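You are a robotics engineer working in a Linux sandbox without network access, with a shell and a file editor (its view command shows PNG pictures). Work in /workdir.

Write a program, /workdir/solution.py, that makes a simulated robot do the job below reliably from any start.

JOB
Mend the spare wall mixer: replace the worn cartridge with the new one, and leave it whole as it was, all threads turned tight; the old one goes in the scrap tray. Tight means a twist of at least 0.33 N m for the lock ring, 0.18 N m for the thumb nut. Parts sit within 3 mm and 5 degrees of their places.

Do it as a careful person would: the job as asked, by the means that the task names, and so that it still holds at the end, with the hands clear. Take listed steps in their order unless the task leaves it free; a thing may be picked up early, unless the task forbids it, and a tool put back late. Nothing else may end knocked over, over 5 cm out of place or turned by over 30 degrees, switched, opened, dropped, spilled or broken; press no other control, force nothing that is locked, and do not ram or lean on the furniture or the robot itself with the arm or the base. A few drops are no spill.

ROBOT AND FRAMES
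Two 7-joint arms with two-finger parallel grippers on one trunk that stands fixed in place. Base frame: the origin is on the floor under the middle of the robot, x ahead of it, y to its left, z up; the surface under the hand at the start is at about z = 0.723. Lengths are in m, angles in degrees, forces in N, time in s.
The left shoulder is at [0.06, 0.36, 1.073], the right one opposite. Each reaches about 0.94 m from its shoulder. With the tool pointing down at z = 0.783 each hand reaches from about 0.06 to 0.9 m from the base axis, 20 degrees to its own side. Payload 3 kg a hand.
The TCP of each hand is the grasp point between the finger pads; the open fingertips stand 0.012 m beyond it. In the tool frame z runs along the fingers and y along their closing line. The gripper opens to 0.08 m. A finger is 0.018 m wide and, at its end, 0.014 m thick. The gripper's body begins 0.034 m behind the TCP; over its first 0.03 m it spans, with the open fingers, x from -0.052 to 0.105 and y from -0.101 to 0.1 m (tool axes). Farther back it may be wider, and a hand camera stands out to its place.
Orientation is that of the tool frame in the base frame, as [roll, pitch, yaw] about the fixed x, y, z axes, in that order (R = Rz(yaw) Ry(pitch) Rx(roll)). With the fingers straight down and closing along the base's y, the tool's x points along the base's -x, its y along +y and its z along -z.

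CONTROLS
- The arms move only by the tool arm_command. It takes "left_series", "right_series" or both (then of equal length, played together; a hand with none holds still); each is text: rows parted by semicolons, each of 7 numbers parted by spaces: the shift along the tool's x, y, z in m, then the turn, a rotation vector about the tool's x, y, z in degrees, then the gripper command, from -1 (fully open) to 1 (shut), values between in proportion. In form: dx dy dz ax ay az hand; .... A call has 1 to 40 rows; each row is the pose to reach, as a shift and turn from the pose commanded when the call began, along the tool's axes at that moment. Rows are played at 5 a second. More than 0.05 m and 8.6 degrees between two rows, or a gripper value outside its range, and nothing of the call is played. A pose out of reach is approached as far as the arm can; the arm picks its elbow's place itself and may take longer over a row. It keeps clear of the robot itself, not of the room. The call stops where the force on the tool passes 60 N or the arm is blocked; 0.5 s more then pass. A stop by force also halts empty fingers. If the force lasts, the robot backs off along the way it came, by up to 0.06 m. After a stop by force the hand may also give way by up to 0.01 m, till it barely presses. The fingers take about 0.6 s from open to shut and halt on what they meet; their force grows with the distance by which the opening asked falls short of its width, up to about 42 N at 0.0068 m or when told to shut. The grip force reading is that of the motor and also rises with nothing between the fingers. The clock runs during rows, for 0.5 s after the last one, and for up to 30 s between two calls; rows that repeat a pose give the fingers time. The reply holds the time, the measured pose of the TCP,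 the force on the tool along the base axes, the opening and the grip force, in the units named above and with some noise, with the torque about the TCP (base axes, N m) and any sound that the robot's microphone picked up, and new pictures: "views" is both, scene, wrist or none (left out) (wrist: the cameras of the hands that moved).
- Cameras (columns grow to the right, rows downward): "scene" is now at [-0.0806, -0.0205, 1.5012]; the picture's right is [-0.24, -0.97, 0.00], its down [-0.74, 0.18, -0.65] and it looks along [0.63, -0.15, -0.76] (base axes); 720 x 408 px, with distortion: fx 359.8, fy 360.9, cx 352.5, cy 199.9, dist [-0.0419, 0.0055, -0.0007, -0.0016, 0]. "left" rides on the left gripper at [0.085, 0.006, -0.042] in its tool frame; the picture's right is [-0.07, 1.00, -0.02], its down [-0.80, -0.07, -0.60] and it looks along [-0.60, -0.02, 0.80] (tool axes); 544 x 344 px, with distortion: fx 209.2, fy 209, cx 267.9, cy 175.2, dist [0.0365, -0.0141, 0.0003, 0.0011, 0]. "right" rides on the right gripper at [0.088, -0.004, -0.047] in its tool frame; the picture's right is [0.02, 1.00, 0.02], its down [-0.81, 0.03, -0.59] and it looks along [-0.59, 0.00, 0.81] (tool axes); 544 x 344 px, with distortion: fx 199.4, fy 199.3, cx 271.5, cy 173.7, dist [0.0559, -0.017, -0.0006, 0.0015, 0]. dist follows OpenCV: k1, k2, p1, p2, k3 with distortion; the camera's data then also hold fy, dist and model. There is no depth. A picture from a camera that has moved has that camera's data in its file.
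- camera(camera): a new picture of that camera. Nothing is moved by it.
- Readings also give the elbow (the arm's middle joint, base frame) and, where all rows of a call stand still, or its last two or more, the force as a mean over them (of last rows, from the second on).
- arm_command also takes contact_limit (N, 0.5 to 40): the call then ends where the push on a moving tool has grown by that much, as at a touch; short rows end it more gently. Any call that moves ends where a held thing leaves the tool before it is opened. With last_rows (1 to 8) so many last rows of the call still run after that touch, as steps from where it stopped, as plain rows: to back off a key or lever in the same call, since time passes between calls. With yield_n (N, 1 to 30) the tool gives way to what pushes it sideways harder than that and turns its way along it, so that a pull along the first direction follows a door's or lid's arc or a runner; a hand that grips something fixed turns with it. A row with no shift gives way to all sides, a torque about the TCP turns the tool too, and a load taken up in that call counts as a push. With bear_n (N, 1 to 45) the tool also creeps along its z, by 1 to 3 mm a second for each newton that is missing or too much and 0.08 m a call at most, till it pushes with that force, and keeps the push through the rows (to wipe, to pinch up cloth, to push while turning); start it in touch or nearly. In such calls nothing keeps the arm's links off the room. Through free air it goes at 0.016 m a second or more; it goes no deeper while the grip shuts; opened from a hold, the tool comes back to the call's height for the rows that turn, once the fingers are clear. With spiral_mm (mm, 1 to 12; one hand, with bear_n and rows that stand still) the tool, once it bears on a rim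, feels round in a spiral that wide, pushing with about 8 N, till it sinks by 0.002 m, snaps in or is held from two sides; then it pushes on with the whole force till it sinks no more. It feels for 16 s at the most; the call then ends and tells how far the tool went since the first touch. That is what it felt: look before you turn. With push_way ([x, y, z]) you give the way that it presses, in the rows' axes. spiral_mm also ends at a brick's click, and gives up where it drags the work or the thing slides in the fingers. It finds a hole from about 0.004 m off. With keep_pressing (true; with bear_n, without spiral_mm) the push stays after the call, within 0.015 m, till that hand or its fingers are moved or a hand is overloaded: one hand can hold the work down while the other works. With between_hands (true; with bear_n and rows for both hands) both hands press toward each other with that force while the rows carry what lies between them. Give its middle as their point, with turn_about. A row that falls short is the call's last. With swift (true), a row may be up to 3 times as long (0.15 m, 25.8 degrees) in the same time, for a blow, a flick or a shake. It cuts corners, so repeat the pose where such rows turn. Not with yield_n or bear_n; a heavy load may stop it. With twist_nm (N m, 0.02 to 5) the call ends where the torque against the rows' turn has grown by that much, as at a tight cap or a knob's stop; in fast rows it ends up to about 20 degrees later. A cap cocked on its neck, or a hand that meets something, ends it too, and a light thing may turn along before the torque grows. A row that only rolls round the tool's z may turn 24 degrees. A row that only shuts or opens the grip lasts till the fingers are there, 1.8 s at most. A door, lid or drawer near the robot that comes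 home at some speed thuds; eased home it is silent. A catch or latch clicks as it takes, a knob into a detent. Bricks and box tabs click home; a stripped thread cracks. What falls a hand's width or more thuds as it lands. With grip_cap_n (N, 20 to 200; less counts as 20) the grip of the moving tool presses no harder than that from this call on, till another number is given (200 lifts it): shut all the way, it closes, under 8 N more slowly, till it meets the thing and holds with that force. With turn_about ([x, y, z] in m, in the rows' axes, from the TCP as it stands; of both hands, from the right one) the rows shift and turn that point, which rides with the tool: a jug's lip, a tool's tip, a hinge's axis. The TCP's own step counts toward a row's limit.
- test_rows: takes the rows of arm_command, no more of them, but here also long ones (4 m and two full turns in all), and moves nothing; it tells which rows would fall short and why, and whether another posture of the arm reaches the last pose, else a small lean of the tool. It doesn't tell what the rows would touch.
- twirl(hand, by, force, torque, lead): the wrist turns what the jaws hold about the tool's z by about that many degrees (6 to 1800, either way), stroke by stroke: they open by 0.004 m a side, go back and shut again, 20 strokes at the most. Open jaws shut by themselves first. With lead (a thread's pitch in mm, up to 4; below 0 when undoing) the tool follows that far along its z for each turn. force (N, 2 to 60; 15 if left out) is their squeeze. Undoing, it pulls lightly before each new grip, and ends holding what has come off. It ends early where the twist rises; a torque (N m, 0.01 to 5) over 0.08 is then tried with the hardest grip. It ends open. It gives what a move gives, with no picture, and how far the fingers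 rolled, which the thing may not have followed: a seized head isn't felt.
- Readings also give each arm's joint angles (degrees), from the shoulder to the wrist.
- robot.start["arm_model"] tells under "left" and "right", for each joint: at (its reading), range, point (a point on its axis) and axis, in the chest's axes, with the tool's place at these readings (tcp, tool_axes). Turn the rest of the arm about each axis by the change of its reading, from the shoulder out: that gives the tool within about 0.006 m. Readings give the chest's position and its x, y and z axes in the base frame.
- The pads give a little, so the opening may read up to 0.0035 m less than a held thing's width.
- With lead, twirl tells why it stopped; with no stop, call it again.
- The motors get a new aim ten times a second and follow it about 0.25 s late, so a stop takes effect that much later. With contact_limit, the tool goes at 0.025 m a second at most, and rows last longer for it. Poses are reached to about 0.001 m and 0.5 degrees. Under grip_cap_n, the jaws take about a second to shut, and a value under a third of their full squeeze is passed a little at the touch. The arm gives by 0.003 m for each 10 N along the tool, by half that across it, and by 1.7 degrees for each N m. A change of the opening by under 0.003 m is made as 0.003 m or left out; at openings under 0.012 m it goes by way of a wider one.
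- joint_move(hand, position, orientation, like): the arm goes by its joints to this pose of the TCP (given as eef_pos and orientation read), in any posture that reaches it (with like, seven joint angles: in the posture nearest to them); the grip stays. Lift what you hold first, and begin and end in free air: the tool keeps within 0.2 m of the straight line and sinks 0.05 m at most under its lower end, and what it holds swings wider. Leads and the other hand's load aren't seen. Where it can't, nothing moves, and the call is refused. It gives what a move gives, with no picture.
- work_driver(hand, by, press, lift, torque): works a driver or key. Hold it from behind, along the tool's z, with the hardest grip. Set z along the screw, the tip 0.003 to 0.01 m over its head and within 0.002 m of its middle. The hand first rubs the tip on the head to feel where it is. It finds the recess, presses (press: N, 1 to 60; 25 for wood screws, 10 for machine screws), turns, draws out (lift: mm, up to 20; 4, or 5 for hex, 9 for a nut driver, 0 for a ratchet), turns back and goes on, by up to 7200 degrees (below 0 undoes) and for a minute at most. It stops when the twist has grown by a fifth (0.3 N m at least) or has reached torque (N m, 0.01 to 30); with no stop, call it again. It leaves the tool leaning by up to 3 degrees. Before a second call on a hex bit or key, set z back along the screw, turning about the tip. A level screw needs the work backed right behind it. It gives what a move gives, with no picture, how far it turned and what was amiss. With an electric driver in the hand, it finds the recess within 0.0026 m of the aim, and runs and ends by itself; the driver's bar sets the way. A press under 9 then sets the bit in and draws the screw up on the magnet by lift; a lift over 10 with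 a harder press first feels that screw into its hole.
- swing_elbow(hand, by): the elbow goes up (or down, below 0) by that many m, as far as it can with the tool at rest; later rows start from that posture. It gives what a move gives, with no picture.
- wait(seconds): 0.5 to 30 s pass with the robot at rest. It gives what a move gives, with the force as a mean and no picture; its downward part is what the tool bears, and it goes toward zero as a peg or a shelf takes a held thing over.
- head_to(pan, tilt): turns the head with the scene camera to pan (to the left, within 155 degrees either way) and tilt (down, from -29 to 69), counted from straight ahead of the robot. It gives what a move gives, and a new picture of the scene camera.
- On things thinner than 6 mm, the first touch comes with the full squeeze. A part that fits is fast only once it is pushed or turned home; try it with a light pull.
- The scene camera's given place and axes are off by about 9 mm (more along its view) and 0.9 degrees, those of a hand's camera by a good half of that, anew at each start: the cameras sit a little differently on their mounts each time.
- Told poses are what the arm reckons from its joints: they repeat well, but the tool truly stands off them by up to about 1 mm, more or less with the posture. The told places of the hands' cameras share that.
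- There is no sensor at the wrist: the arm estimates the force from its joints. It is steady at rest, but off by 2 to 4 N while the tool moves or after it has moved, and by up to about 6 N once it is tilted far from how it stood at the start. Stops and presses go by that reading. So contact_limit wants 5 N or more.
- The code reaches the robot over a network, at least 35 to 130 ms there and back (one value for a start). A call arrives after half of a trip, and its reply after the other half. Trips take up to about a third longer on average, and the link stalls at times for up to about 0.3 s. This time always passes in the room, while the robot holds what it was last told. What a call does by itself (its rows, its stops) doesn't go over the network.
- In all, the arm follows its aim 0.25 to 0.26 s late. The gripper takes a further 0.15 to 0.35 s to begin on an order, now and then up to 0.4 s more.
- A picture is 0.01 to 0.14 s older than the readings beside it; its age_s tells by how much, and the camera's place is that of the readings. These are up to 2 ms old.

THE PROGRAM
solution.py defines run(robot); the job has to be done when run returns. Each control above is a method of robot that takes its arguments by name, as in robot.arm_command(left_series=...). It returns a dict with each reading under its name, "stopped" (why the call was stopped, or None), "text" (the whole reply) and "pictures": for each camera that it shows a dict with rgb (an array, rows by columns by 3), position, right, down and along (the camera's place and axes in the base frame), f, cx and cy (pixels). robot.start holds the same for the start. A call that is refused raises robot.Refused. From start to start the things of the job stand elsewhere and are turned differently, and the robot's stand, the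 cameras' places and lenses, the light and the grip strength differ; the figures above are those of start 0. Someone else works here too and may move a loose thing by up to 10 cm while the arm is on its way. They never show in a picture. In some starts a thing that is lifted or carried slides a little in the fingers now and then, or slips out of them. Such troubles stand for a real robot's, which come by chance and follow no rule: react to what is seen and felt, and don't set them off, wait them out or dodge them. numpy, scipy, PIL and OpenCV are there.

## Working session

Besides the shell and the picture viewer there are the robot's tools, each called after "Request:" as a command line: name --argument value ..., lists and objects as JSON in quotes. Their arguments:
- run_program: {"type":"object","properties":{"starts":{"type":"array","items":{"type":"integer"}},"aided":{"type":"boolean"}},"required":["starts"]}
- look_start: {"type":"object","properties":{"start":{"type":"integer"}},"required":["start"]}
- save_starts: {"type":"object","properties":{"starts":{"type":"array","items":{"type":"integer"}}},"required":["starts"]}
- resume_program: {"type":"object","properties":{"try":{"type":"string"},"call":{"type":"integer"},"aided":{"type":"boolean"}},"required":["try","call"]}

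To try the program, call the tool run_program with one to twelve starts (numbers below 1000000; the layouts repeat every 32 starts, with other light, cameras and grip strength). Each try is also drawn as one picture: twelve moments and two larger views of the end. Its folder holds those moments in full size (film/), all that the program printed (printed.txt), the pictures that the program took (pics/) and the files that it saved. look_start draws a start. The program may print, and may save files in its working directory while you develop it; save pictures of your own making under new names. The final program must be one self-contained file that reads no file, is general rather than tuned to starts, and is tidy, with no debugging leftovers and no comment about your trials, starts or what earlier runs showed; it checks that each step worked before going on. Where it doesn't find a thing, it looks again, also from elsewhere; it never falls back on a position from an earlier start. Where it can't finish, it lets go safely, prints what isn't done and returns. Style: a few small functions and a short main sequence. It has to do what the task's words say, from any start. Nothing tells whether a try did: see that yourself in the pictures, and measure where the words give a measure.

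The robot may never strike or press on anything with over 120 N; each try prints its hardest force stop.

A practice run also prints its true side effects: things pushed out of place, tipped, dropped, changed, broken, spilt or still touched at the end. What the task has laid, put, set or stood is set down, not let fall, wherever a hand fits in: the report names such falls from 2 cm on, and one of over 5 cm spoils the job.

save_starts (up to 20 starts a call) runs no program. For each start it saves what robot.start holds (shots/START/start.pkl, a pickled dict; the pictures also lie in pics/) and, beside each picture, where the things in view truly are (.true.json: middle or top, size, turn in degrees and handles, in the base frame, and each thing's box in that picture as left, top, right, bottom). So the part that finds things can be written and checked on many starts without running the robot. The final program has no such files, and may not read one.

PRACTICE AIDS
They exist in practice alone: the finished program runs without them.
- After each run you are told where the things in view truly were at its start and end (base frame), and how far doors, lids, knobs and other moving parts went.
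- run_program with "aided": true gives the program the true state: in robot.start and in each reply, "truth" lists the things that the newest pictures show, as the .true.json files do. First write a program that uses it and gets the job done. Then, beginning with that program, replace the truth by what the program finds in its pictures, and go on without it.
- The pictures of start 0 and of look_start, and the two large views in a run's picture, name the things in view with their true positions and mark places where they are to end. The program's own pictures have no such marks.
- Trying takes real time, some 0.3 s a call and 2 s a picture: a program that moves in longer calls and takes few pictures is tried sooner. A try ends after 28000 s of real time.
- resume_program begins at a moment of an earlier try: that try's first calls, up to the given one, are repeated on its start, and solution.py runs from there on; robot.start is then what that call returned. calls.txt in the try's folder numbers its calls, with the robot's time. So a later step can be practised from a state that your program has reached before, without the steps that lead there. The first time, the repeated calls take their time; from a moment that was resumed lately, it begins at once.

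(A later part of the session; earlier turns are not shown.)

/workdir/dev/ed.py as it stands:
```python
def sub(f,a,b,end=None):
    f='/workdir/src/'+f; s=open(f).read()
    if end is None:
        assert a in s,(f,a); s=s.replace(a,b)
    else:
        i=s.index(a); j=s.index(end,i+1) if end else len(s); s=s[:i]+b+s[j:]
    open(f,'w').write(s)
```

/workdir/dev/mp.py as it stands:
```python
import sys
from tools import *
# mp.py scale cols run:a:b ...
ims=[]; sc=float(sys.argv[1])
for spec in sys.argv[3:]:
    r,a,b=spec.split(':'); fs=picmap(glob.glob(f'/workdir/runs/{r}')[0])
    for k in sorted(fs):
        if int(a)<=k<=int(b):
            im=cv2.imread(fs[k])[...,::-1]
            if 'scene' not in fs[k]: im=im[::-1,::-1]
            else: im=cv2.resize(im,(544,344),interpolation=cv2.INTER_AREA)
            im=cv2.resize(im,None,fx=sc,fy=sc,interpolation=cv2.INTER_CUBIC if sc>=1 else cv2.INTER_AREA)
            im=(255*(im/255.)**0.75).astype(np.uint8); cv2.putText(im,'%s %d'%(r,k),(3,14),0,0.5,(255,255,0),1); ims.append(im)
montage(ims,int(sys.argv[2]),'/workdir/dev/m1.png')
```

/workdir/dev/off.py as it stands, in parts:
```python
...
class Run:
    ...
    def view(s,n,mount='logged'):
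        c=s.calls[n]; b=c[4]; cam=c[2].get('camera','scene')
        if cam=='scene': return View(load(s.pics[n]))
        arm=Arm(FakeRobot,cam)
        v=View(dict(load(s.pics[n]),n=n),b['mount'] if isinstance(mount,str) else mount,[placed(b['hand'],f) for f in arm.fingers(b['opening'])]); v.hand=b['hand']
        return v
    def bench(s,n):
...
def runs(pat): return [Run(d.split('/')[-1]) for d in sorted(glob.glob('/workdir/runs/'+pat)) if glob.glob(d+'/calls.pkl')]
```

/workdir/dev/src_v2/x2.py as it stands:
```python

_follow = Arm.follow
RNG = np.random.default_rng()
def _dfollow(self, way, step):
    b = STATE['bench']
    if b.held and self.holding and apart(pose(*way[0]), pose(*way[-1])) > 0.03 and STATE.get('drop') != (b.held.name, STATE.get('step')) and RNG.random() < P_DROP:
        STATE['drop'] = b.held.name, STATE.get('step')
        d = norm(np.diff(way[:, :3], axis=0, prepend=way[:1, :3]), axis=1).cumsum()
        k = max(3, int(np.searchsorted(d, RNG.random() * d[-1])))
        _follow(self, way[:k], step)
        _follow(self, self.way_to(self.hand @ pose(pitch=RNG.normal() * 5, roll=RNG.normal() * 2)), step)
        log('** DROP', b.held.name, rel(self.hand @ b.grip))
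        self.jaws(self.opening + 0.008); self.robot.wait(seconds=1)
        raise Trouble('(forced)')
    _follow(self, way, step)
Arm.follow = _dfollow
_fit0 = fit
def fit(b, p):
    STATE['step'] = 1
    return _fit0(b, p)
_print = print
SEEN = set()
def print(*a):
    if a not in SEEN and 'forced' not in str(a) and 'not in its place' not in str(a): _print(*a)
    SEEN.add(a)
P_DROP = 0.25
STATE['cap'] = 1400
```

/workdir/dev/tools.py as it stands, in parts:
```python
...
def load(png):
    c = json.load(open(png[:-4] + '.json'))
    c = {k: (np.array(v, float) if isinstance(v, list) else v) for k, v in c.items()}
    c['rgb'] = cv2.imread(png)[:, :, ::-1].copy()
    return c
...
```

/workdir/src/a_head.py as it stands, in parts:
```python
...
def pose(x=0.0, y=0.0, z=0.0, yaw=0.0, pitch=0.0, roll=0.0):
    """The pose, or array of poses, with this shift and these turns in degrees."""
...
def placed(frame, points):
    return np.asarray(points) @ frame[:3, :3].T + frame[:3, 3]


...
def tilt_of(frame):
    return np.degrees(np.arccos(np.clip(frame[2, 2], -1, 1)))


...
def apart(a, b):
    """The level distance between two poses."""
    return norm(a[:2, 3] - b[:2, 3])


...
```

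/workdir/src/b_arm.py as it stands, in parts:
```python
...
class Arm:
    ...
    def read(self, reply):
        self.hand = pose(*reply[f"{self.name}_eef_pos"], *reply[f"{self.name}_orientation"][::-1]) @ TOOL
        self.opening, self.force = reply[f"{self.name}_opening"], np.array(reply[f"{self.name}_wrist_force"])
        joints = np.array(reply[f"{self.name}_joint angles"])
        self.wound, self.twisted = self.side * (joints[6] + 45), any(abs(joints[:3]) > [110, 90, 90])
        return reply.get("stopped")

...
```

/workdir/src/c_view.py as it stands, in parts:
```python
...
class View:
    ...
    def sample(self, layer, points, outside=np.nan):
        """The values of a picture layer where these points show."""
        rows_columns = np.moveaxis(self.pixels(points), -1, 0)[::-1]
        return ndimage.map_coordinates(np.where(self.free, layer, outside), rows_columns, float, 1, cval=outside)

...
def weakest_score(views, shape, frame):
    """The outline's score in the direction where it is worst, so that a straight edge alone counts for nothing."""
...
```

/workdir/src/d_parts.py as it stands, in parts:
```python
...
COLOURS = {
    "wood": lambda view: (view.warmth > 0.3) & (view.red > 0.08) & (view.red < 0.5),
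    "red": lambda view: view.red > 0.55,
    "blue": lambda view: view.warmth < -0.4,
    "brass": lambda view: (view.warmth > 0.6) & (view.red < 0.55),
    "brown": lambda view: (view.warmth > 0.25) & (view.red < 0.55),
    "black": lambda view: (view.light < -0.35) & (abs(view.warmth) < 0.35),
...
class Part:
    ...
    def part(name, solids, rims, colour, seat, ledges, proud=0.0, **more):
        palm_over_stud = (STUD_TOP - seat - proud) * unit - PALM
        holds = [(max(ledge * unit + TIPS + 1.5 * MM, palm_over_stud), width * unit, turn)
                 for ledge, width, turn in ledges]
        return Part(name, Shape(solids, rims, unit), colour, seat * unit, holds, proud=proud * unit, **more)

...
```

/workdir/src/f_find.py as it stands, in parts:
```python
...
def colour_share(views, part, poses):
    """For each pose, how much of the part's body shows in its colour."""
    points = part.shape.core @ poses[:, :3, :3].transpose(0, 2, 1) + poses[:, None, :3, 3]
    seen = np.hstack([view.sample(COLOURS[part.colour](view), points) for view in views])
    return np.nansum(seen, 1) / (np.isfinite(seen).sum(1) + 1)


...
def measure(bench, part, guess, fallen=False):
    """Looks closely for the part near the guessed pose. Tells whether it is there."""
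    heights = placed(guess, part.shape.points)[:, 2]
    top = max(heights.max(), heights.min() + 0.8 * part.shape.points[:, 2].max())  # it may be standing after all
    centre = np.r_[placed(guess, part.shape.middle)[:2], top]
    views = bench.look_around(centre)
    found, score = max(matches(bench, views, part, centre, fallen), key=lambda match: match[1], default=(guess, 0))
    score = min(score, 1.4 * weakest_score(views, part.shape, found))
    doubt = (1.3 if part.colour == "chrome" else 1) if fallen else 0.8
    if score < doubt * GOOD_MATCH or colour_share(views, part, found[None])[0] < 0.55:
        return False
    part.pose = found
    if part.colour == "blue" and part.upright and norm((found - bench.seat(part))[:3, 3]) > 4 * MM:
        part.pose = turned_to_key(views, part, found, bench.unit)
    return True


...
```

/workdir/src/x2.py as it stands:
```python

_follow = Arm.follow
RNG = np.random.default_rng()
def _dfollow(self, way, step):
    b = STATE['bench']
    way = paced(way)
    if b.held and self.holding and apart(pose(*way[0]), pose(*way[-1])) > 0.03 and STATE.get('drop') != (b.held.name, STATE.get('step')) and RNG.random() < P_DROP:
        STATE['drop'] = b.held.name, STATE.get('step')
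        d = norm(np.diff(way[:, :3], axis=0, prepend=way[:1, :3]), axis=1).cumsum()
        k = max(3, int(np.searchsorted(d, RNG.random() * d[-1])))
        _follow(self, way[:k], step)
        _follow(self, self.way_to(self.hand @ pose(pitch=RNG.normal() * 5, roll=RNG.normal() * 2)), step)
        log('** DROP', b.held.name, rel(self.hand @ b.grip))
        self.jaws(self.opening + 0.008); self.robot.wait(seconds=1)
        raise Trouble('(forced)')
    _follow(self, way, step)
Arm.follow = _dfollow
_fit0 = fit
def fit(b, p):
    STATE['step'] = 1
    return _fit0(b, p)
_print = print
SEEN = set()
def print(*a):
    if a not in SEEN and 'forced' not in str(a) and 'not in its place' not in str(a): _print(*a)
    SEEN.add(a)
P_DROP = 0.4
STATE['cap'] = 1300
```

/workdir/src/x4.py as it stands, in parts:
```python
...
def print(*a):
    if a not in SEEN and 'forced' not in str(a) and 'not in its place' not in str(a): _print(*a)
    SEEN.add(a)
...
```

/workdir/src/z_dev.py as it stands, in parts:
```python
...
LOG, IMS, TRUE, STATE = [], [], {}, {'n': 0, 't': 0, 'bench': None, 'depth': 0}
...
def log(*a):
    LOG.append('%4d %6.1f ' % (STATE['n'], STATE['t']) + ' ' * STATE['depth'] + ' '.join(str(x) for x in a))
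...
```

```bash
cd /workdir && W=175 dev/lg 047_start148 361 440 | head -60; echo ...; W=175 dev/lg 047_start148 868 1010 | grep -v "FIT\|choose_grip -> None" | head -50; cd dev; python3 mp.py 0.75 3 047_start311:316:323 047_start146:266:273 047_start145:365:385
```

```text
 361 784.3 FIT worn cartridge x3 0.33 at [-92.6 -77.3 13.4 142.5 90. 0. ] tilt 90 TRUE@361 [-121.8 -53.7 -7.8] yaw -37 tilt 90 
 361 784.3 FIT worn cartridge x3 0.33 at [-92.6 -77.2 13.3 142.5 89.9 0. ] tilt 90 TRUE@361 [-121.8 -53.7 -7.8] yaw -37 tilt 90 
 361 784.3 FIT worn cartridge x3 0.19 at [-119.6 -57.1 12.9 -36.9 90. 0. ] tilt 90 TRUE@361 [-121.8 -53.7 -7.8] yaw -37 tilt 90 
 361 784.3 FIT worn cartridge x3 0.20 at [-119.4 -57.2 13.5 143.3 89.3 180. ] tilt 91 TRUE@361 [-121.8 -53.7 -7.8] yaw -37 tilt 90 
 361 784.3 measure -> MEASURED worn cartridge [-92.6 -77.3 13.4 142.5 90. 0. ] tilt 90 TRUE@361 [-121.8 -53.7 -7.8] yaw -37 tilt 90 (4s)
 361 784.3 choose_grip -> None 
 361 784.3 park worn cartridge
 361 784.3 choose_grip -> None 
 361 784.3 choose_grip -> None 
 361 784.3 choose_grip -> None 
 361 784.3 choose_grip -> None 
 361 784.3 choose_grip -> None 
 361 784.3 choose_grip -> None 
 361 784.3 choose_grip -> None 
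 361 784.3 choose_grip -> None 
 361 784.3 clear_around worn cartridge
 364 794.2 . {12} z 66.8 open 79.9 F [3.0, -1.7, 0.5] 
 371 804.0 FIT lock ring x3 0.77 at [-200.2 -40. -0.3 7.5 0. 0. ] tilt 0 TRUE@371 [-201.3 -40. 0.2] yaw -62 tilt 0 
 371 804.0 measure -> MEASURED lock ring [-200.2 -40. -0.3 7.5 0. 0. ] tilt 0 TRUE@371 [-201.3 -40. 0.2] yaw -62 tilt 0 
 371 804.0 choose_grip -> left [-200.2 -40. 26.4 -0. 0. 0. ] w 43.8 
 374 806.9 FIT lock ring x1 0.80 at [-200.3 -39.8 -0.3 -0. 0. 0. ] tilt 0 TRUE@374 [-201.3 -40. 0.2] yaw -62 tilt 0 
 376 810.5 . {10} z 26.5 open 64.0 F [2.8, -1.3, 1.0] 
 380 814.5 grasp -> opening 43.5 
 380 814.5 set_down [-220. -100. 0. -0. 0. 0.]
 382 819.4 . {6} z 26.5 open 43.5 F [3.1, -0.9, 0.3] TOUCH
 384 821.1 . {6} z 24.2 open 53.5 F [2.6, -0.7, 0.7] 
 391 829.6 spot_tray -> [740. -115.2 713.8 43.5] true [[0.743, -0.117, 0.728], -47.0] 
 393 833.2 . {12} z 102.6 open 79.8 F [2.5, -1.0, -1.3] 
 400 843.4 FIT worn cartridge x3 0.33 at [-92.5 -77.7 13.4 142.3 90. 0. ] tilt 90 TRUE@400 [-121.8 -53.7 -7.8] yaw -37 tilt 90 
 400 843.4 FIT worn cartridge x3 0.33 at [-92.5 -77.7 13.4 142.3 90. 0. ] tilt 90 TRUE@400 [-121.8 -53.7 -7.8] yaw -37 tilt 90 
 400 843.4 FIT worn cartridge x3 0.21 at [-121.4 -55.1 14.2 -38.4 90. 0. ] tilt 90 TRUE@400 [-121.8 -53.7 -7.8] yaw -37 tilt 90 
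 400 843.4 FIT worn cartridge x3 0.21 at [-121.3 -55.2 13.9 -38.6 89.1 -0. ] tilt 89 TRUE@400 [-121.8 -53.7 -7.8] yaw -37 tilt 90 
 400 843.4 measure -> MEASURED worn cartridge [-92.5 -77.7 13.4 142.3 90. 0. ] tilt 90 TRUE@400 [-121.8 -53.7 -7.8] yaw -37 tilt 90 (4s)
 400 843.4 choose_grip -> None 
 400 843.4 park worn cartridge
 400 843.4 choose_grip -> None 
 400 843.4 choose_grip -> None 
 400 843.4 choose_grip -> None 
 400 843.4 choose_grip -> None 
 400 843.4 choose_grip -> None 
 400 843.4 choose_grip -> None 
 400 843.4 choose_grip -> None 
 400 843.4 choose_grip -> None 
 400 843.4 clear_around worn cartridge
 400 843.4 rake_out worn cartridge
 404 853.6 . {12} z 20.5 open 0.0 F [2.2, -1.3, 0.4] 
 406 857.1 ** MOVED worn cartridge since 405 [0.603, 0.104, 0.726] -135.0 -> [0.597, 0.147, 0.726] -155.0 90 hand [632. 50.5 734.1]
 406 857.1 . {10} z 20.4 open 0.0 F [1.1, -1.1, -1.6] 
 411 862.3 spot_tray -> [740.6 -114.9 713.8 43.7] true [[0.743, -0.117, 0.728], -47.0] 
 418 874.1 measure -> False 
 418 874.1 search worn cartridge
 427 892.4 FIT worn cartridge x3 0.12 at [-240.9 -94.3 17.5 -16.5 90. 0. ] tilt 90 TRUE@427 [-133.5 -10.9 -7.8] yaw -58 tilt 90 
 427 892.4 FIT worn cartridge x3 0.12 at [-240.7 -93.8 17.8 162.3 89.2 180. ] tilt 91 TRUE@427 [-133.5 -10.9 -7.8] yaw -58 tilt 90 
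 427 892.4 measure -> False (4s)
 429 900.4 . {12} z 100.9 open 79.9 F [0.9, -1.0, 1.7] 
 435 908.5 . {12} z 101.9 open 79.9 F [0.9, -1.0, -0.9] 
 439 912.7 FIT worn cartridge x3 0.39 at [-113.8 -43.4 13. 121.3 90. 0. ] tilt 90 TRUE@439 [-133.5 -10.9 -7.8] yaw -58 tilt 90 
 439 912.7 FIT worn cartridge x3 0.39 at [-113.8 -43.4 12.8 121.3 89.9 0. ] tilt 90 TRUE@439 [-133.5 -10.9 -7.8] yaw -58 tilt 90 
 439 912.7 FIT worn cartridge x3 0.22 at [-134.5 -10. 13.5 -58.2 90. 0. ] tilt 90 TRUE@439 [-133.5 -10.9 -7.8] yaw -58 tilt 90 
 439 912.7 FIT worn cartridge x3 0.25 at [-135.5 -10.8 17.8 124.7 80.5 -180. ] tilt 100 TRUE@439 [-133.5 -10.9 -7.8] yaw -58 tilt 90 
...
 868 1718.6 ** SLID new cartridge [-0.1 0.1 -0.4 -1. 3. ] open 8.3
 868 1718.6 ** DROP new cartridge [-6.9 -168.8 20.7 77.4 0.7 -3.5]
 870 1721.6 . wait {'seconds': 1} z 367.3 open 79.9 F [0.7, -2.6, 1.5] 
 870 1721.6 !! set_down (forced)
 870 1721.6 !! park (forced)
 870 1721.6 !! fit (forced)
 872 1723.5 . {6} z 78.7 open 26.3 F [0.8, -1.8, -1.1] 
 876 1728.5 fit new cartridge
 883 1740.5 measure -> False 
 883 1740.5 search new cartridge
 887 1746.7 . {12} z 101.0 open 79.9 F [0.1, -0.3, -1.6] 
 894 1756.7 measure -> MEASURED new cartridge [-1.7 -163.6 13.6 11.2 90. 0. ] tilt 90 TRUE@894 [35.3 -158. -4.8] yaw 12 tilt 90 (4s)
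 894 1756.7 tip_over new cartridge
 894 1756.7 park new cartridge
 894 1756.7 clear_around new cartridge
 894 1756.7 rake_out new cartridge
 894 1756.7 clear_around new cartridge
 894 1756.7 !! park there is no way to take the new cartridge and put it down
 894 1756.7 !! tip_over there is no way to take the new cartridge and put it down
 894 1756.7 !! fit there is no way to take the new cartridge and put it down
 896 1763.1 . {6} z 98.8 open 79.9 F [2.2, 0.3, -2.2] 
 900 1768.6 fit new cartridge
 907 1781.1 measure -> MEASURED new cartridge [-1.3 -163.9 12.5 11.3 90. 0. ] tilt 90 TRUE@907 [35.3 -158. -4.8] yaw 12 tilt 90 (4s)
 907 1781.1 tip_over new cartridge
 907 1781.1 park new cartridge
 907 1781.1 clear_around new cartridge
 907 1781.1 rake_out new cartridge
 907 1781.1 clear_around new cartridge
 907 1781.1 !! park there is no way to take the new cartridge and put it down
 907 1781.1 !! tip_over there is no way to take the new cartridge and put it down
 907 1781.1 !! fit there is no way to take the new cartridge and put it down
 909 1787.5 . {6} z 100.2 open 79.9 F [0.7, 0.0, -1.8] 
 913 1792.8 fit new cartridge
 920 1804.9 measure -> MEASURED new cartridge [-1.9 -163.8 13.6 11.5 90. 0. ] tilt 90 TRUE@920 [35.3 -158. -4.8] yaw 12 tilt 90 (4s)
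 920 1804.9 tip_over new cartridge
 920 1804.9 park new cartridge
 920 1804.9 clear_around new cartridge
 920 1804.9 rake_out new cartridge
 920 1804.9 clear_around new cartridge
 920 1804.9 !! park there is no way to take the new cartridge and put it down
 920 1804.9 !! tip_over there is no way to take the new cartridge and put it down
 920 1804.9 !! fit there is no way to take the new cartridge and put it down
 922 1811.0 . {6} z 99.3 open 79.5 F [2.3, 0.2, -1.2] 
 926 1816.4 fit new cartridge
 933 1828.8 measure -> MEASURED new cartridge [-1.5 -163.7 13.7 10.9 90. 0. ] tilt 90 TRUE@933 [35.3 -158. -4.8] yaw 12 tilt 90 (4s)
 933 1828.8 tip_over new cartridge
 933 1828.8 park new cartridge
 933 1828.8 clear_around new cartridge
 933 1828.8 rake_out new cartridge
 933 1828.8 clear_around new cartridge
```

View /workdir/dev/m1.png

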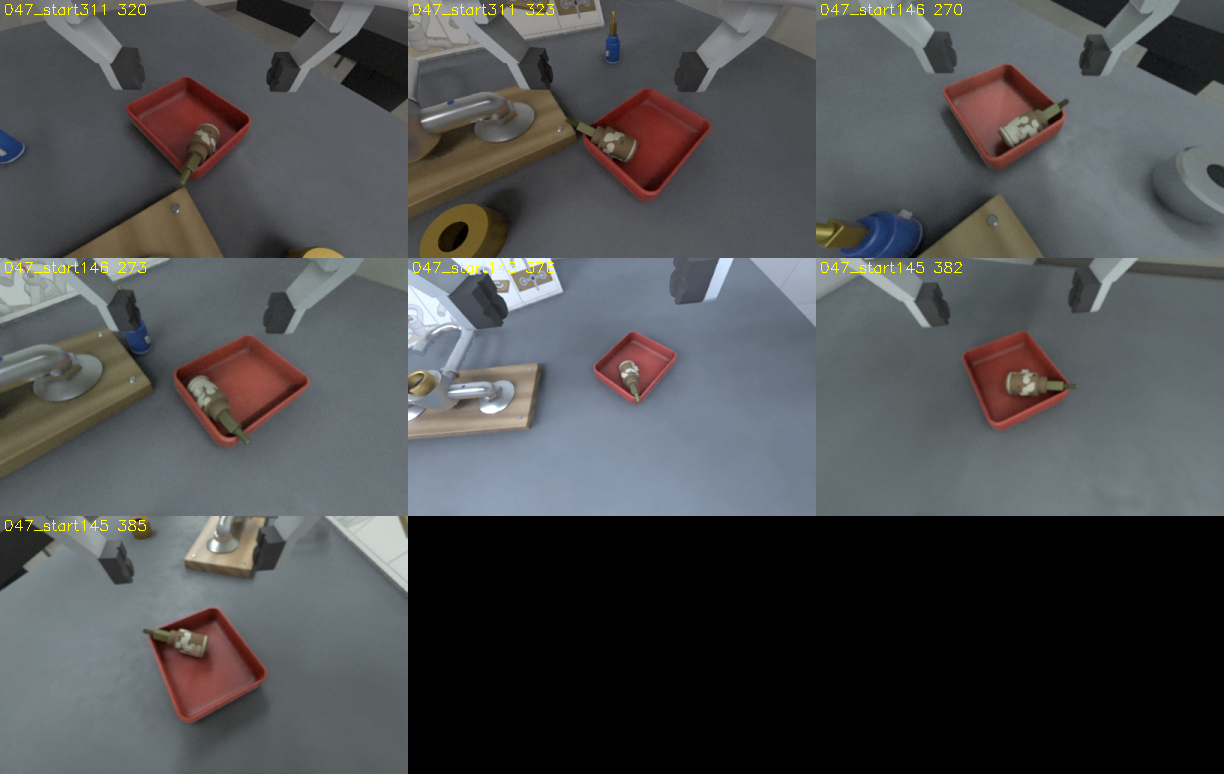

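```bash
cd /workdir && cat dev/off.py; W=175 dev/lg 047_start148 1000 1200 | grep -v "FIT\|choose_grip -> None" | grep -B14 -A6 "rake_out new" | tail -50
```

```text
import glob,pickle,time,sys
from tools import load,montage,picmap
exec(''.join(open(f).read() for f in sorted(glob.glob('/workdir/src/[a-h]_*.py'))))
_src=open('/workdir/src/z_dev.py').read(); exec(_src[_src.index('def draw'):_src.index('def true_of')])
np.set_printoptions(precision=2,suppress=True,linewidth=200)
class FakeRobot:
    start=pickle.load(open('/workdir/shots/0/start.pkl','rb'))
class Run:
    def __init__(s,name):
        s.dir=glob.glob('/workdir/runs/'+name)[0]; s.name=s.dir.split('/')[-1]
        s.calls={c[0]:c for c in pickle.load(open(s.dir+'/calls.pkl','rb'))}; s.pics=picmap(s.dir)
    def view(s,n,mount='logged'):
        c=s.calls[n]; b=c[4]; cam=c[2].get('camera','scene')
        if cam=='scene': return View(load(s.pics[n]))
        arm=Arm(FakeRobot,cam)
        v=View(dict(load(s.pics[n]),n=n),b['mount'] if isinstance(mount,str) else mount,[placed(b['hand'],f) for f in arm.fingers(b['opening'])]); v.hand=b['hand']
        return v
    def bench(s,n):
        c=s.calls[n]; b=c[4]; B=Bench(FakeRobot); B.mixer,B.unit,B.tray,B.grip=b['mixer'],b['unit'],b['tray'],b['grip']
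        B.arm=B.arms[c[2].get('camera')=='right' or 'right_series' in c[2]]; B.arm.mount=b['mount']; B.arm.hand=b['hand']; B.arm.opening=b['opening']
        B.parts=make_parts(B.unit)
        for p in B.parts:
            p.pose=b['poses'].get(p.name)
            if p.name==b['held']: B.held=p
        B.arms.sort(key=lambda arm: norm(B.mixer[:3,3]-arm.shoulder))
        return B
    def truth(s,n=10**9):
        T={}
        for k,c in s.calls.items():
            if k<=n:
                for t in c[3].get('truth') or []: T[t['name'].replace('mixer ','')]=dict(t,n=k)
        return T
def runs(pat): return [Run(d.split('/')[-1]) for d in sorted(glob.glob('/workdir/runs/'+pat)) if glob.glob(d+'/calls.pkl')]
1000 1954.8 . {12} z 103.6 open 79.9 F [-0.4, -2.5, 1.5] 
1007 1964.9 measure -> MEASURED worn cartridge [39.8 -287.7 16.5 83.3 90. 0. ] tilt 90 TRUE@1007 [45.5 -250.5 -3.8] yaw -96 tilt 90 (4s)
1007 1964.9 fit new cartridge
1012 1979.7 . joint_move {'position': [0.4499, 0.2509, 1.0787], 'orientation': [180, 0, 180], 'like': [15, -15, 5, 135, 0, 60, 20]} z 364.9 open 79.9 F [2.4, 0.4, -2.6] 
1014 1984.2 . {12} z 104.5 open 79.9 F [1.6, -0.7, -1.8] 
1021 1994.1 measure -> MEASURED new cartridge [-1.7 -163.8 13.9 11.3 90. 0. ] tilt 90 TRUE@1021 [35.3 -158. -4.8] yaw 12 tilt 90 (4s)
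1021 1994.1 tip_over new cartridge
1021 1994.1 park new cartridge
1021 1994.1 clear_around new cartridge
1021 1994.1 rake_out new cartridge
1026 2009.7 . joint_move {'position': [0.4508, -0.2503, 1.0803], 'orientation': [180, 0, 180], 'like': [15, -15, 5, 135, 0, 60, 20]} z 366.0 open 79.9 F [0.4, -1.9, 1.4] 
1028 2014.8 . {12} z 79.3 open 79.9 F [0.5, -2.1, 1.8] 
1032 2019.2 . {12} z 30.2 open 0.0 F [-0.1, -3.0, 1.3] 
1034 2022.7 ** MOVED new cartridge since 1033 [0.744, -0.022, 0.728] -85.0 -> [0.696, -0.012, 0.728] -85.0 90 hand [763.7 -28. 744.2]
1034 2022.7 . {10} z 31.0 open 0.0 F [1.7, -2.6, 0.0] 
1041 2035.7 . joint_move {'position': [0.4495, 0.2494, 1.0787], 'orientation': [180, 0, 180], 'like': [15, -15, 5, 135, 0, 60, 20]} z 364.7 open 79.9 F [3.3, -0.4, -1.7] 
1048 2049.5 measure -> False 
1048 2049.5 search new cartridge
1057 2064.6 . {12} z 101.5 open 79.9 F [0.9, -0.1, -3.2] 
1059 2065.5 measure -> MEASURED new cartridge [-51.5 -161.8 13. 11.4 90. 0. ] tilt 90 TRUE@1059 [-14.4 -156.5 -4.8] yaw 13 tilt 90 (4s)
1059 2065.5 tip_over new cartridge
1059 2065.5 park new cartridge
1059 2065.5 clear_around new cartridge
1059 2065.5 rake_out new cartridge
1064 2080.6 . joint_move {'position': [0.4504, -0.2493, 1.0793], 'orientation': [180, 0, 180], 'like': [15, -15, 5, 135, 0, 60, 20]} z 365.7 open 79.9 F [0.5, -2.1, 1.0] 
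1066 2086.1 . {12} z 81.2 open 79.9 F [0.3, -2.3, 3.4] 
1070 2090.8 . {12} z 32.5 open 0.0 F [-0.9, -2.5, 1.9] 
1072 2094.3 ** MOVED new cartridge since 1071 [0.696, -0.012, 0.728] -85.0 -> [0.651, -0.029, 0.728] -86.0 90 hand [713.9 4.4 746.4]
1072 2094.3 . {10} z 32.5 open 0.0 F [2.1, -3.1, 1.3] 
1079 2108.2 . joint_move {'position': [0.4503, 0.2502, 1.0796], 'orientation': [180, 0, 180], 'like': [15, -15, 5, 135, 0, 60, 20]} z 365.8 open 79.9 F [3.2, -0.6, -2.9] 
1086 2120.4 measure -> False 
1086 2120.4 search new cartridge
1094 2132.7 . {12} z 101.7 open 79.9 F [2.1, 0.7, -1.0] 
1099 2138.0 . {12} z 101.7 open 79.9 F [2.6, 0.8, -2.0] 
1101 2138.7 measure -> MEASURED new cartridge [-93.4 -185.1 12.9 11.4 90. 0. ] tilt 90 TRUE@1101 [-56.7 -179.3 -4.8] yaw 12 tilt 90 (4s)
1101 2138.7 tip_over new cartridge
1101 2138.7 park new cartridge
1101 2138.7 clear_around new cartridge
1101 2138.7 rake_out new cartridge
1106 2153.9 . joint_move {'position': [0.4509, -0.2509, 1.0797], 'orientation': [180, 0, 180], 'like': [15, -15, 5, 135, 0, 60, 20]} z 366.3 open 79.7 F [0.2, -3.4, 0.4] 
1108 2160.4 . {12} z 77.9 open 79.7 F [0.0, -3.4, 2.0] 
1112 2165.4 . {12} z 28.7 open 0.0 F [0.5, -1.5, 2.4] 
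1114 2168.9 ** MOVED new cartridge since 1113 [0.648, -0.029, 0.727] -101.0 -> [0.601, -0.047, 0.728] -102.0 91 hand [668.3 -13.6 741.3]
1114 2168.9 . {10} z 28.1 open 0.0 F [0.0, -2.6, 1.0] 
1121 2181.1 . joint_move {'position': [0.4514, 0.2497, 1.0802], 'orientation': [180, 0, 180], 'like': [15, -15, 5, 135, 0, 60, 20]} z 366.4 open 79.9 F [2.0, 1.1, -0.8] 
```

```bash
cd /workdir && W=150 dev/lg 047_start148 1121 1215 | grep -v "FIT\|choose_grip -> None" | head -50; cd dev; cat > cs.py <<'E'
from off import *
import re
rows=[]
for R in runs('04[1237]_*')+runs('03[6-9]_*')+runs('040_*'):
    L=open(R.dir+'/log.txt').read().split('\n')
    seen={}
    for l in L:
        m=re.match(r'\s*(\d+)\s+\S+\s+fit_outline -> worn cartridge x3 (\S+) at \[(.*?)\] tilt (\d+) TRUE@\d+ \[(.*?)\]',l)
        if m:
            n=int(m[1]); s=float(m[2])
            if s>seen.get(n,(0,))[0]: seen[n]=(s,np.array(m[3].split(),float),np.array(m[5].split(),float))
    for n,(s,v,t) in seen.items():
        if s<0.2: continue
        B=R.bench(n); part=B.parts[4]; T=B.mixer@pose(*v[:3]/1000,*v[3:])
        if apart(T,B.mixer)<0.01 or tilt_of(T)<10 and R.name[:3] in('041','042'): continue
        ks=[k for k in sorted(R.pics) if k<=n][-3:]; V=[R.view(k) for k in ks]
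        mid=placed(inv(B.mixer)@T,part.shape.middle)*1000
        ok=norm(mid[:2]-t[:2])<15
        P=placed(T,part.shape.core); w=np.concatenate([v.sample(v.warmth,P) for v in V]); r=np.concatenate([v.sample(v.red,P) for v in V])
        rows.append((ok,colour_share(V,part,T[None])[0],R.name,n,s,1.4*weakest_score(V,part.shape,T),tilt_of(T),np.nanpercentile(w,[10,30,50]),np.nanpercentile(r,[50,90])))
for r in sorted(rows,key=lambda r:r[:2]):
    if not r[0] or r[1]<0.85: print('%s %.2f %s %d s %.2f weak %.2f tilt %.0f'%r[:7],*r[7:])
print(len(rows))
E
python3 cs.py 2>&1 | tail -50
```

```text
1121 2181.1 . joint_move {'position': [0.4514, 0.2497, 1.0802], 'orientation': [180, 0, 180], 'like': [15, -15, 5, 135, 0, 60, 20]} z 366.4 open 79.9 
1128 2193.2 measure -> False 
1128 2193.2 search new cartridge
1136 2205.7 . {12} z 101.2 open 79.9 F [0.9, 1.9, -2.0] 
1141 2210.9 . {12} z 101.8 open 79.9 F [1.9, 0.3, -2.5] 
1143 2211.7 measure -> MEASURED new cartridge [-141.5 -199.8 12.8 -3.4 90. 0. ] tilt 90 TRUE@1143 [-104.9 -203.8 -4.8] yaw -3 tilt 90 (5s)
1143 2211.7 tip_over new cartridge
1143 2211.7 choose_grip -> left [-105.5 -202. 19. 176.6 -5. 0. ] w 25.7 
1148 2226.7 . {10} z 19.1 open 46.1 F [3.0, 0.5, -0.8] 
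1150 2228.6 grasp -> opening 24.6 
1150 2228.6 set_down [-177. -276.6 3.3 -131. 15. 0. ]
1151 2233.7 set_down [-77.7 299.4 9.4 -177.2 47. -0.2]
1155 2249.8 . {6} z 38.5 open 24.6 F [3.8, -0.5, 1.1] TOUCH
1157 2251.5 . {6} z 36.1 open 34.7 F [3.2, -1.6, 0.3] 
1161 2257.0 fit new cartridge
1168 2269.4 measure -> MEASURED new cartridge [-80.3 303.4 12.8 -177.6 90. 0. ] tilt 90 TRUE@1168 [-118.5 302.8 -2.8] yaw -177 tilt 90 (4s)
1168 2269.4 tip_over new cartridge
1168 2269.4 choose_grip -> left [-116.4 301.9 19. 2.4 -5. -0. ] w 25.7 
1173 2279.3 . {10} z 18.4 open 45.9 F [1.8, -0.1, -1.8] 
1176 2282.4 grasp -> opening 24.8 
1176 2282.4 set_down [-176.5 -277.1 3.3 -140.1 15. 0. ]
1178 2292.5 ** SLID new cartridge [0.6 0.8 -0.3 9.3 -20. ] open 24.8
1179 2296.8 ** SLID new cartridge [0.1 -0.3 -0.3 3.3 -23. ] open 24.8
1180 2299.3 . {6} z 40.6 open 24.8 F [1.3, -2.2, 0.6] TOUCH
1182 2301.3 . {6} z 37.9 open 34.9 F [1.5, -2.0, -0.2] 
1193 2319.3 measure -> MEASURED new cartridge [-175.3 -277.2 1.4 -60.8 0. 0. ] tilt 0 TRUE@1193 [-176.1 -275.8 0.2] yaw -61 tilt 0 (8s)
1193 2319.3 choose_grip -> left [-175.3 -277.2 59.4 -60.8 0. 0. ] w 8.5 
1198 2334.0 . {10} z 58.2 open 28.1 F [1.8, 0.6, -3.6] 
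1202 2337.5 grasp -> opening 8.3 
1202 2337.5 insert new cartridge
1205 2347.3 fit_mixer -> True [730.62, 141.49, 713.8, -7.54] s 1.060 mount [0.5 -1.4 -5.6 4.6 0. 9.6] 
1209 2352.1 . {7} z 139.8 open 8.3 F [2.1, 0.4, -2.0] 
1210 2357.1 . {7} z 124.2 open 8.3 F [1.4, -0.6, -2.1] TOUCH
False 0.53 047_start148 502 s 0.41 weak 0.47 tilt 90 [0.21 0.23 0.27] [0.08 0.22]
False 0.53 047_start148 731 s 0.40 weak 0.46 tilt 90 [0.21 0.23 0.27] [0.08 0.23]
False 0.55 047_start148 523 s 0.37 weak 0.41 tilt 90 [0.21 0.23 0.27] [0.09 0.23]
False 0.55 047_start148 627 s 0.39 weak 0.46 tilt 90 [0.21 0.23 0.28] [0.09 0.22]
False 0.55 047_start148 479 s 0.37 weak 0.38 tilt 90 [0.21 0.23 0.27] [0.09 0.23]
False 0.55 047_start148 677 s 0.39 weak 0.43 tilt 90 [0.21 0.23 0.27] [0.08 0.22]
False 0.56 047_start148 760 s 0.40 weak 0.43 tilt 90 [0.21 0.24 0.28] [0.09 0.24]
False 0.58 047_start148 804 s 0.38 weak 0.44 tilt 90 [0.21 0.23 0.27] [0.09 0.23]
False 0.58 047_start146 273 s 0.34 weak 0.35 tilt 80 [0.2  0.24 0.29] [0.09 0.22]
False 0.59 047_start146 620 s 0.33 weak 0.34 tilt 80 [0.2  0.24 0.31] [0.09 0.23]
False 0.61 047_start148 400 s 0.33 weak 0.36 tilt 90 [0.21 0.24 0.29] [0.1  0.23]
False 0.62 047_start148 361 s 0.33 weak 0.40 tilt 90 [0.21 0.24 0.3 ] [0.11 0.24]
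False 0.62 047_start148 846 s 0.34 weak 0.41 tilt 90 [0.21 0.23 0.31] [0.12 0.26]
False 0.67 047_start148 1007 s 0.35 weak 0.42 tilt 90 [0.22 0.25 0.32] [0.12 0.26]
False 0.68 047_start145 319 s 0.45 weak 0.57 tilt 90 [0.23 0.26 0.42] [0.17 0.25]
False 0.72 047_start145 282 s 0.40 weak 0.46 tilt 91 [0.22 0.27 0.58] [0.23 0.25]
False 0.79 043_start125 262 s 0.38 weak 0.46 tilt 92 [0.24 0.26 0.37] [0.17 0.3 ]
False 0.82 047_start147 638 s 0.37 weak 0.43 tilt 90 [0.34 0.59 0.77] [0.37 0.67]
False 0.82 043_start125 300 s 0.37 weak 0.44 tilt 90 [0.25 0.28 0.48] [0.24 0.31]
False 0.83 047_start305 366 s 0.37 weak 0.47 tilt 90 [0.24 0.27 0.32] [0.11 0.29]
False 0.83 047_start145 665 s 0.29 weak 0.41 tilt 79 [0.24 0.31 0.38] [0.17 0.27]
False 0.83 047_start145 971 s 0.30 weak 0.41 tilt 79 [0.24 0.3  0.39] [0.17 0.27]
False 0.84 047_start145 387 s 0.30 weak 0.42 tilt 79 [0.24 0.3  0.38] [0.17 0.27]
False 0.84 047_start145 476 s 0.31 weak 0.40 tilt 79 [0.25 0.3  0.39] [0.16 0.27]
False 0.84 047_start147 316 s 0.39 weak 0.51 tilt 93 [0.31 0.48 0.7 ] [0.34 0.6 ]
False 0.85 047_start145 1069 s 0.29 weak 0.38 tilt 79 [0.25 0.29 0.38] [0.16 0.28]
False 0.86 047_start145 1049 s 0.28 weak 0.43 tilt 81 [0.24 0.33 0.41] [0.17 0.27]
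False 0.86 047_start145 469 s 0.28 weak 0.41 tilt 79 [0.24 0.32 0.44] [0.19 0.27]
False 0.87 047_start145 684 s 0.31 weak 0.43 tilt 79 [0.25 0.32 0.44] [0.2  0.27]
False 0.88 047_start145 999 s 0.27 weak 0.41 tilt 80 [0.25 0.33 0.43] [0.18 0.28]
False 0.88 047_start145 783 s 0.29 weak 0.41 tilt 79 [0.25 0.32 0.45] [0.17 0.28]
False 0.88 047_start305 713 s 0.36 weak 0.42 tilt 90 [0.25 0.29 0.32] [0.11 0.29]
False 0.88 047_start145 790 s 0.30 weak 0.40 tilt 80 [0.25 0.29 0.41] [0.16 0.28]
False 0.89 043_start125 366 s 0.41 weak 0.58 tilt 89 [0.26 0.3  0.4 ] [0.18 0.31]
False 0.89 047_start311 676 s 0.33 weak 0.40 tilt 72 [0.26 0.39 0.6 ] [0.24 0.28]
False 0.90 036_start106 266 s 0.34 weak 0.47 tilt 90 [0.27 0.3  0.56] [0.24 0.32]
False 0.90 047_start311 323 s 0.31 weak 0.38 tilt 72 [0.26 0.4  0.59] [0.24 0.27]
False 0.91 043_start125 730 s 0.37 weak 0.46 tilt 91 [0.28 0.31 0.35] [0.15 0.33]
False 0.93 047_start145 819 s 0.29 weak 0.34 tilt 79 [0.26 0.32 0.44] [0.18 0.29]
False 0.96 043_start144 260 s 0.51 weak 0.75 tilt 0 [0.47 0.7  0.75] [0.33 0.44]
False 0.96 047_start145 1062 s 0.28 weak 0.34 tilt 80 [0.27 0.35 0.49] [0.2  0.29]
False 0.97 047_start145 776 s 0.29 weak 0.40 tilt 79 [0.27 0.33 0.47] [0.19 0.28]
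False 0.97 047_start145 1116 s 0.29 weak 0.37 tilt 79 [0.27 0.35 0.47] [0.19 0.28]
False 0.98 036_start106 812 s 0.33 weak 0.46 tilt 90 [0.27 0.36 0.68] [0.28 0.35]
False 0.98 047_start145 489 s 0.30 weak 0.41 tilt 79 [0.28 0.33 0.48] [0.2  0.28]
False 0.98 047_start147 291 s 0.48 weak 0.55 tilt 90 [0.31 0.42 0.72] [0.37 0.41]
False 0.98 036_start106 306 s 0.34 weak 0.48 tilt 90 [0.27 0.3  0.61] [0.27 0.32]
False 0.98 036_start106 334 s 0.34 weak 0.48 tilt 90 [0.29 0.38 0.59] [0.26 0.34]
False 0.98 036_start106 618 s 0.31 weak 0.34 tilt 90 [0.28 0.36 0.64] [0.27 0.34]
88
```

```bash
cd /workdir/dev; cat > fp.py <<'E'
from off import *
import re,warnings
warnings.simplefilter('ignore')
COLOURS['brown']=lambda view: (view.warmth > 0.16) & (view.red < 0.55)
rows=[]
for R in runs('04*')+runs('03*')+runs('02[5-9]*'):
    L=open(R.dir+'/log.txt').read().split('\n')
    seen={}
    for l in L:
        m=re.match(r'\s*(\d+)\s+\S+\s+fit_outline -> (worn cartridge|new cartridge|lock ring|thumb nut) x3 (\S+) at \[(.*?)\] tilt (\d+) TRUE@\d+ \[(.*?)\]',l)
        if m:
            n=int(m[1]); s=float(m[3])
            if s>seen.get(n,(0,))[0]: seen[n]=(s,np.array(m[4].split(),float),np.array(m[6].split(),float),m[2])
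    for n,(s,v,t,name) in seen.items():
        if s<0.15: continue
        B=R.bench(n); part=[p for p in B.parts if p.name==name][0]; T=B.mixer@pose(*v[:3]/1000,*v[3:])
        d=norm(placed(inv(B.mixer)@T,part.shape.points)[:,:2]*1000-t[:2],axis=1).min()
        ok=d<12
        if ok and s>0.33: continue
        ks=[k for k in sorted(R.pics) if k<=n][-3:]; V=[R.view(k) for k in ks]
        rows.append((ok,min(s,1.4*weakest_score(V,part.shape,T)),colour_share(V,part,T[None])[0],R.name,n,name,s,tilt_of(T),d))
rows=[r for r in rows if r[2]>0.5]
for r in sorted([r for r in rows if not r[0]],key=lambda r:-r[1])[:14]+sorted([r for r in rows if r[0]],key=lambda r:r[1])[:25]:
    print('%s %.2f col %.2f %s %d %s raw %.2f tilt %.0f d %.0f'%r)
E
timeout 570 python3 fp.py 2>&1 | tail -50; grep -n "1151 \|1150 " ../runs/047_start148/log.txt | cut -c1-200; python3 - <<'E'
import pickle
C=pickle.load(open('/workdir/runs/047_start148/calls.pkl','rb'))
for c in C:
    if c[0] in (1150,1151,1152):
        print(c[0],c[2].get('left_series','')[-70:], c[3]['left_eef_pos'],c[3]['left_orientation'],c[3]['left_joint angles'],c[3]['stopped'],c[3]['text'].split('\n')[-2:])
E
```

```text
False 0.54 col 0.71 028_start1 277 lock ring raw 0.54 tilt 177 d 46
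False 0.51 col 0.96 043_start144 260 worn cartridge raw 0.51 tilt 0 d 210
False 0.37 col 0.97 030_start22 314 worn cartridge raw 0.37 tilt 0 d 334
False 0.37 col 0.90 030_start22 499 new cartridge raw 0.37 tilt 0 d 68
False 0.32 col 0.97 028_start1 341 worn cartridge raw 0.32 tilt 90 d 89
False 0.25 col 0.64 029_start15 601 thumb nut raw 0.25 tilt 80 d 317
False 0.20 col 0.60 029_start15 324 thumb nut raw 0.27 tilt 80 d 322
False 0.19 col 0.56 029_start15 905 thumb nut raw 0.27 tilt 106 d 317
False 0.19 col 0.53 029_start15 816 thumb nut raw 0.21 tilt 92 d 195
False 0.19 col 0.54 028_start1 581 worn cartridge raw 0.19 tilt 128 d 254
False 0.18 col 0.53 029_start15 899 thumb nut raw 0.41 tilt 76 d 317
False 0.18 col 0.59 028_start1 1230 worn cartridge raw 0.18 tilt 122 d 261
False 0.18 col 0.56 029_start15 538 thumb nut raw 0.20 tilt 91 d 193
False 0.17 col 0.52 028_start1 1181 worn cartridge raw 0.17 tilt 105 d 266
True 0.12 col 0.89 032_start6 325 lock ring raw 0.15 tilt 90 d 1
True 0.12 col 0.61 047_start145 711 worn cartridge raw 0.15 tilt 95 d 1
True 0.17 col 0.87 029_start17 420 lock ring raw 0.17 tilt 83 d 0
True 0.18 col 0.93 029_start17 427 lock ring raw 0.18 tilt 87 d 1
True 0.18 col 0.97 029_start19 608 lock ring raw 0.18 tilt 90 d 1
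True 0.18 col 0.92 029_start19 1028 lock ring raw 0.18 tilt 90 d 1
True 0.18 col 0.95 029_start19 910 lock ring raw 0.19 tilt 72 d 1
True 0.19 col 0.90 029_start17 379 lock ring raw 0.19 tilt 88 d 1
True 0.19 col 0.98 029_start17 389 lock ring raw 0.19 tilt 86 d 2
True 0.19 col 0.93 029_start19 533 lock ring raw 0.19 tilt 90 d 1
True 0.19 col 0.94 029_start19 557 lock ring raw 0.19 tilt 89 d 2
True 0.19 col 0.93 029_start19 813 lock ring raw 0.19 tilt 90 d 0
True 0.19 col 0.91 029_start19 929 lock ring raw 0.19 tilt 90 d 1
True 0.19 col 0.91 029_start19 1257 lock ring raw 0.19 tilt 92 d 2
True 0.19 col 0.94 029_start19 1295 lock ring raw 0.19 tilt 93 d 1
True 0.19 col 0.57 028_start8 525 thumb nut raw 0.25 tilt 178 d 7
True 0.19 col 0.57 028_start8 551 thumb nut raw 0.26 tilt 178 d 6
True 0.20 col 0.94 029_start19 1021 lock ring raw 0.22 tilt 114 d 1
True 0.20 col 0.98 029_start19 1238 lock ring raw 0.20 tilt 90 d 2
True 0.20 col 0.98 029_start17 822 lock ring raw 0.20 tilt 94 d 2
True 0.20 col 0.98 029_start17 829 lock ring raw 0.20 tilt 87 d 2
True 0.20 col 0.97 029_start19 565 lock ring raw 0.20 tilt 89 d 1
True 0.20 col 0.96 029_start19 577 lock ring raw 0.20 tilt 90 d 0
True 0.20 col 0.91 029_start19 620 lock ring raw 0.20 tilt 90 d 1
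True 0.20 col 0.93 029_start19 627 lock ring raw 0.20 tilt 90 d 1
752:1150 2228.6   grasp -> opening 24.6 
753:1150 2228.6   set_down [-177.  -276.6    3.3 -131.    15.     0. ]
754:1151 2233.7 set_down [ -77.7  299.4    9.4 -177.2   47.    -0.2]
1150 0.00000 0.00000 0.00000 0.00000 0.00000 0.00000 1.00000 [0.5995, -0.0452, 0.733] [179.7, 5.3, -11.0] [1.0, 66.2, 44.4, 86.0, -49.7, 54.5, -129.9] None ['chest axes: [[1.0, 0.0, 0.0], [0.0, 1.0, 0.0], [0.0, 0.0, 1.0]]', 'head pan, tilt: [-0.2, 42.6]']
1151 .00000; -0.04471 0.04930 -0.03100 42.76215 20.23290 -136.02998 1.00000 [0.5502, -0.0837, 0.7679] [179.6, -37.7, 122.9] [39.6, 84.2, 20.8, 25.2, -27.6, 109.6, -8.6] None ['chest axes: [[1.0, 0.0, 0.0001], [0.0, 1.0, 0.0], [-0.0001, 0.0, 1.0]]', 'head pan, tilt: [-0.2, 42.6]']
1152 0990 1.00000; 0.14737 0.15766 0.04906 5.13892 0.04642 -6.64882 1.00000 [0.6043, 0.1248, 0.8204] [179.5, -37.6, 131.2] [14.9, 50.0, 17.2, 81.2, -24.6, 88.3, -9.3] None ['chest axes: [[1.0, 0.0, 0.0], [0.0, 1.0, 0.0], [0.0, 0.0, 1.0]]', 'head pan, tilt: [-0.2, 42.6]']
```

```bash
cd /workdir; for x in "028_start1 277" "043_start144 260" "030_start22 314" "030_start22 499" "028_start1 341"; do set -- $x; grep "^ *$2 " runs/$1/log.txt | grep "fit_outline" | head -1 | sed 's/  */ /g' | cut -c1-170; done
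cd dev; cat > e.py <<'E'
from ed import sub
sub('d_parts.py', '"brown": lambda view: (view.warmth > 0.25)', '"brown": lambda view: (view.warmth > 0.17)')
sub('f_find.py', '''(1.3 if part.colour == "chrome" else 1) if fallen else 0.8''', '''{"chrome": 1.3, "black": 1}.get(part.colour, 0.85) if fallen else 0.8''')
E
python3 e.py; cd ..; ./build.sh x2.py
```

```text
 277 660.7 fit_outline -> lock ring x3 0.36 at [-138.5 -33.9 -0.1 11.8 0. 0. ] tilt 0 TRUE@257 [-77.7 -0.4 61.5] yaw 1 tilt 4 
 260 599.4 fit_outline -> worn cartridge x3 0.48 at [ 12.1 -221.3 4.7 -93.9 0. 0. ] tilt 0 TRUE@140 [-2.1 0.6 60.7] yaw -0 tilt 0 
 314 772.3 fit_outline -> worn cartridge x3 0.37 at [ 12. -347. 4.4 7.4 0. 0. ] tilt 0 TRUE@182 [-1.4 -0.6 63.2] yaw 0 tilt 0 
 499 1114.2 fit_outline -> new cartridge x3 0.37 at [-118.3 -10.6 1.1 2. 0. 0. ] tilt 0 TRUE@386 [-202.4 -18.2 18.1] yaw 0 tilt 1 
 341 762.0 fit_outline -> worn cartridge x3 0.32 at [-60.1 -81.2 13.5 178.6 90. 0. ] tilt 90 TRUE@257 [-2.2 0. 67.5] yaw -0 tilt 0 
1480 ../solution.py
```

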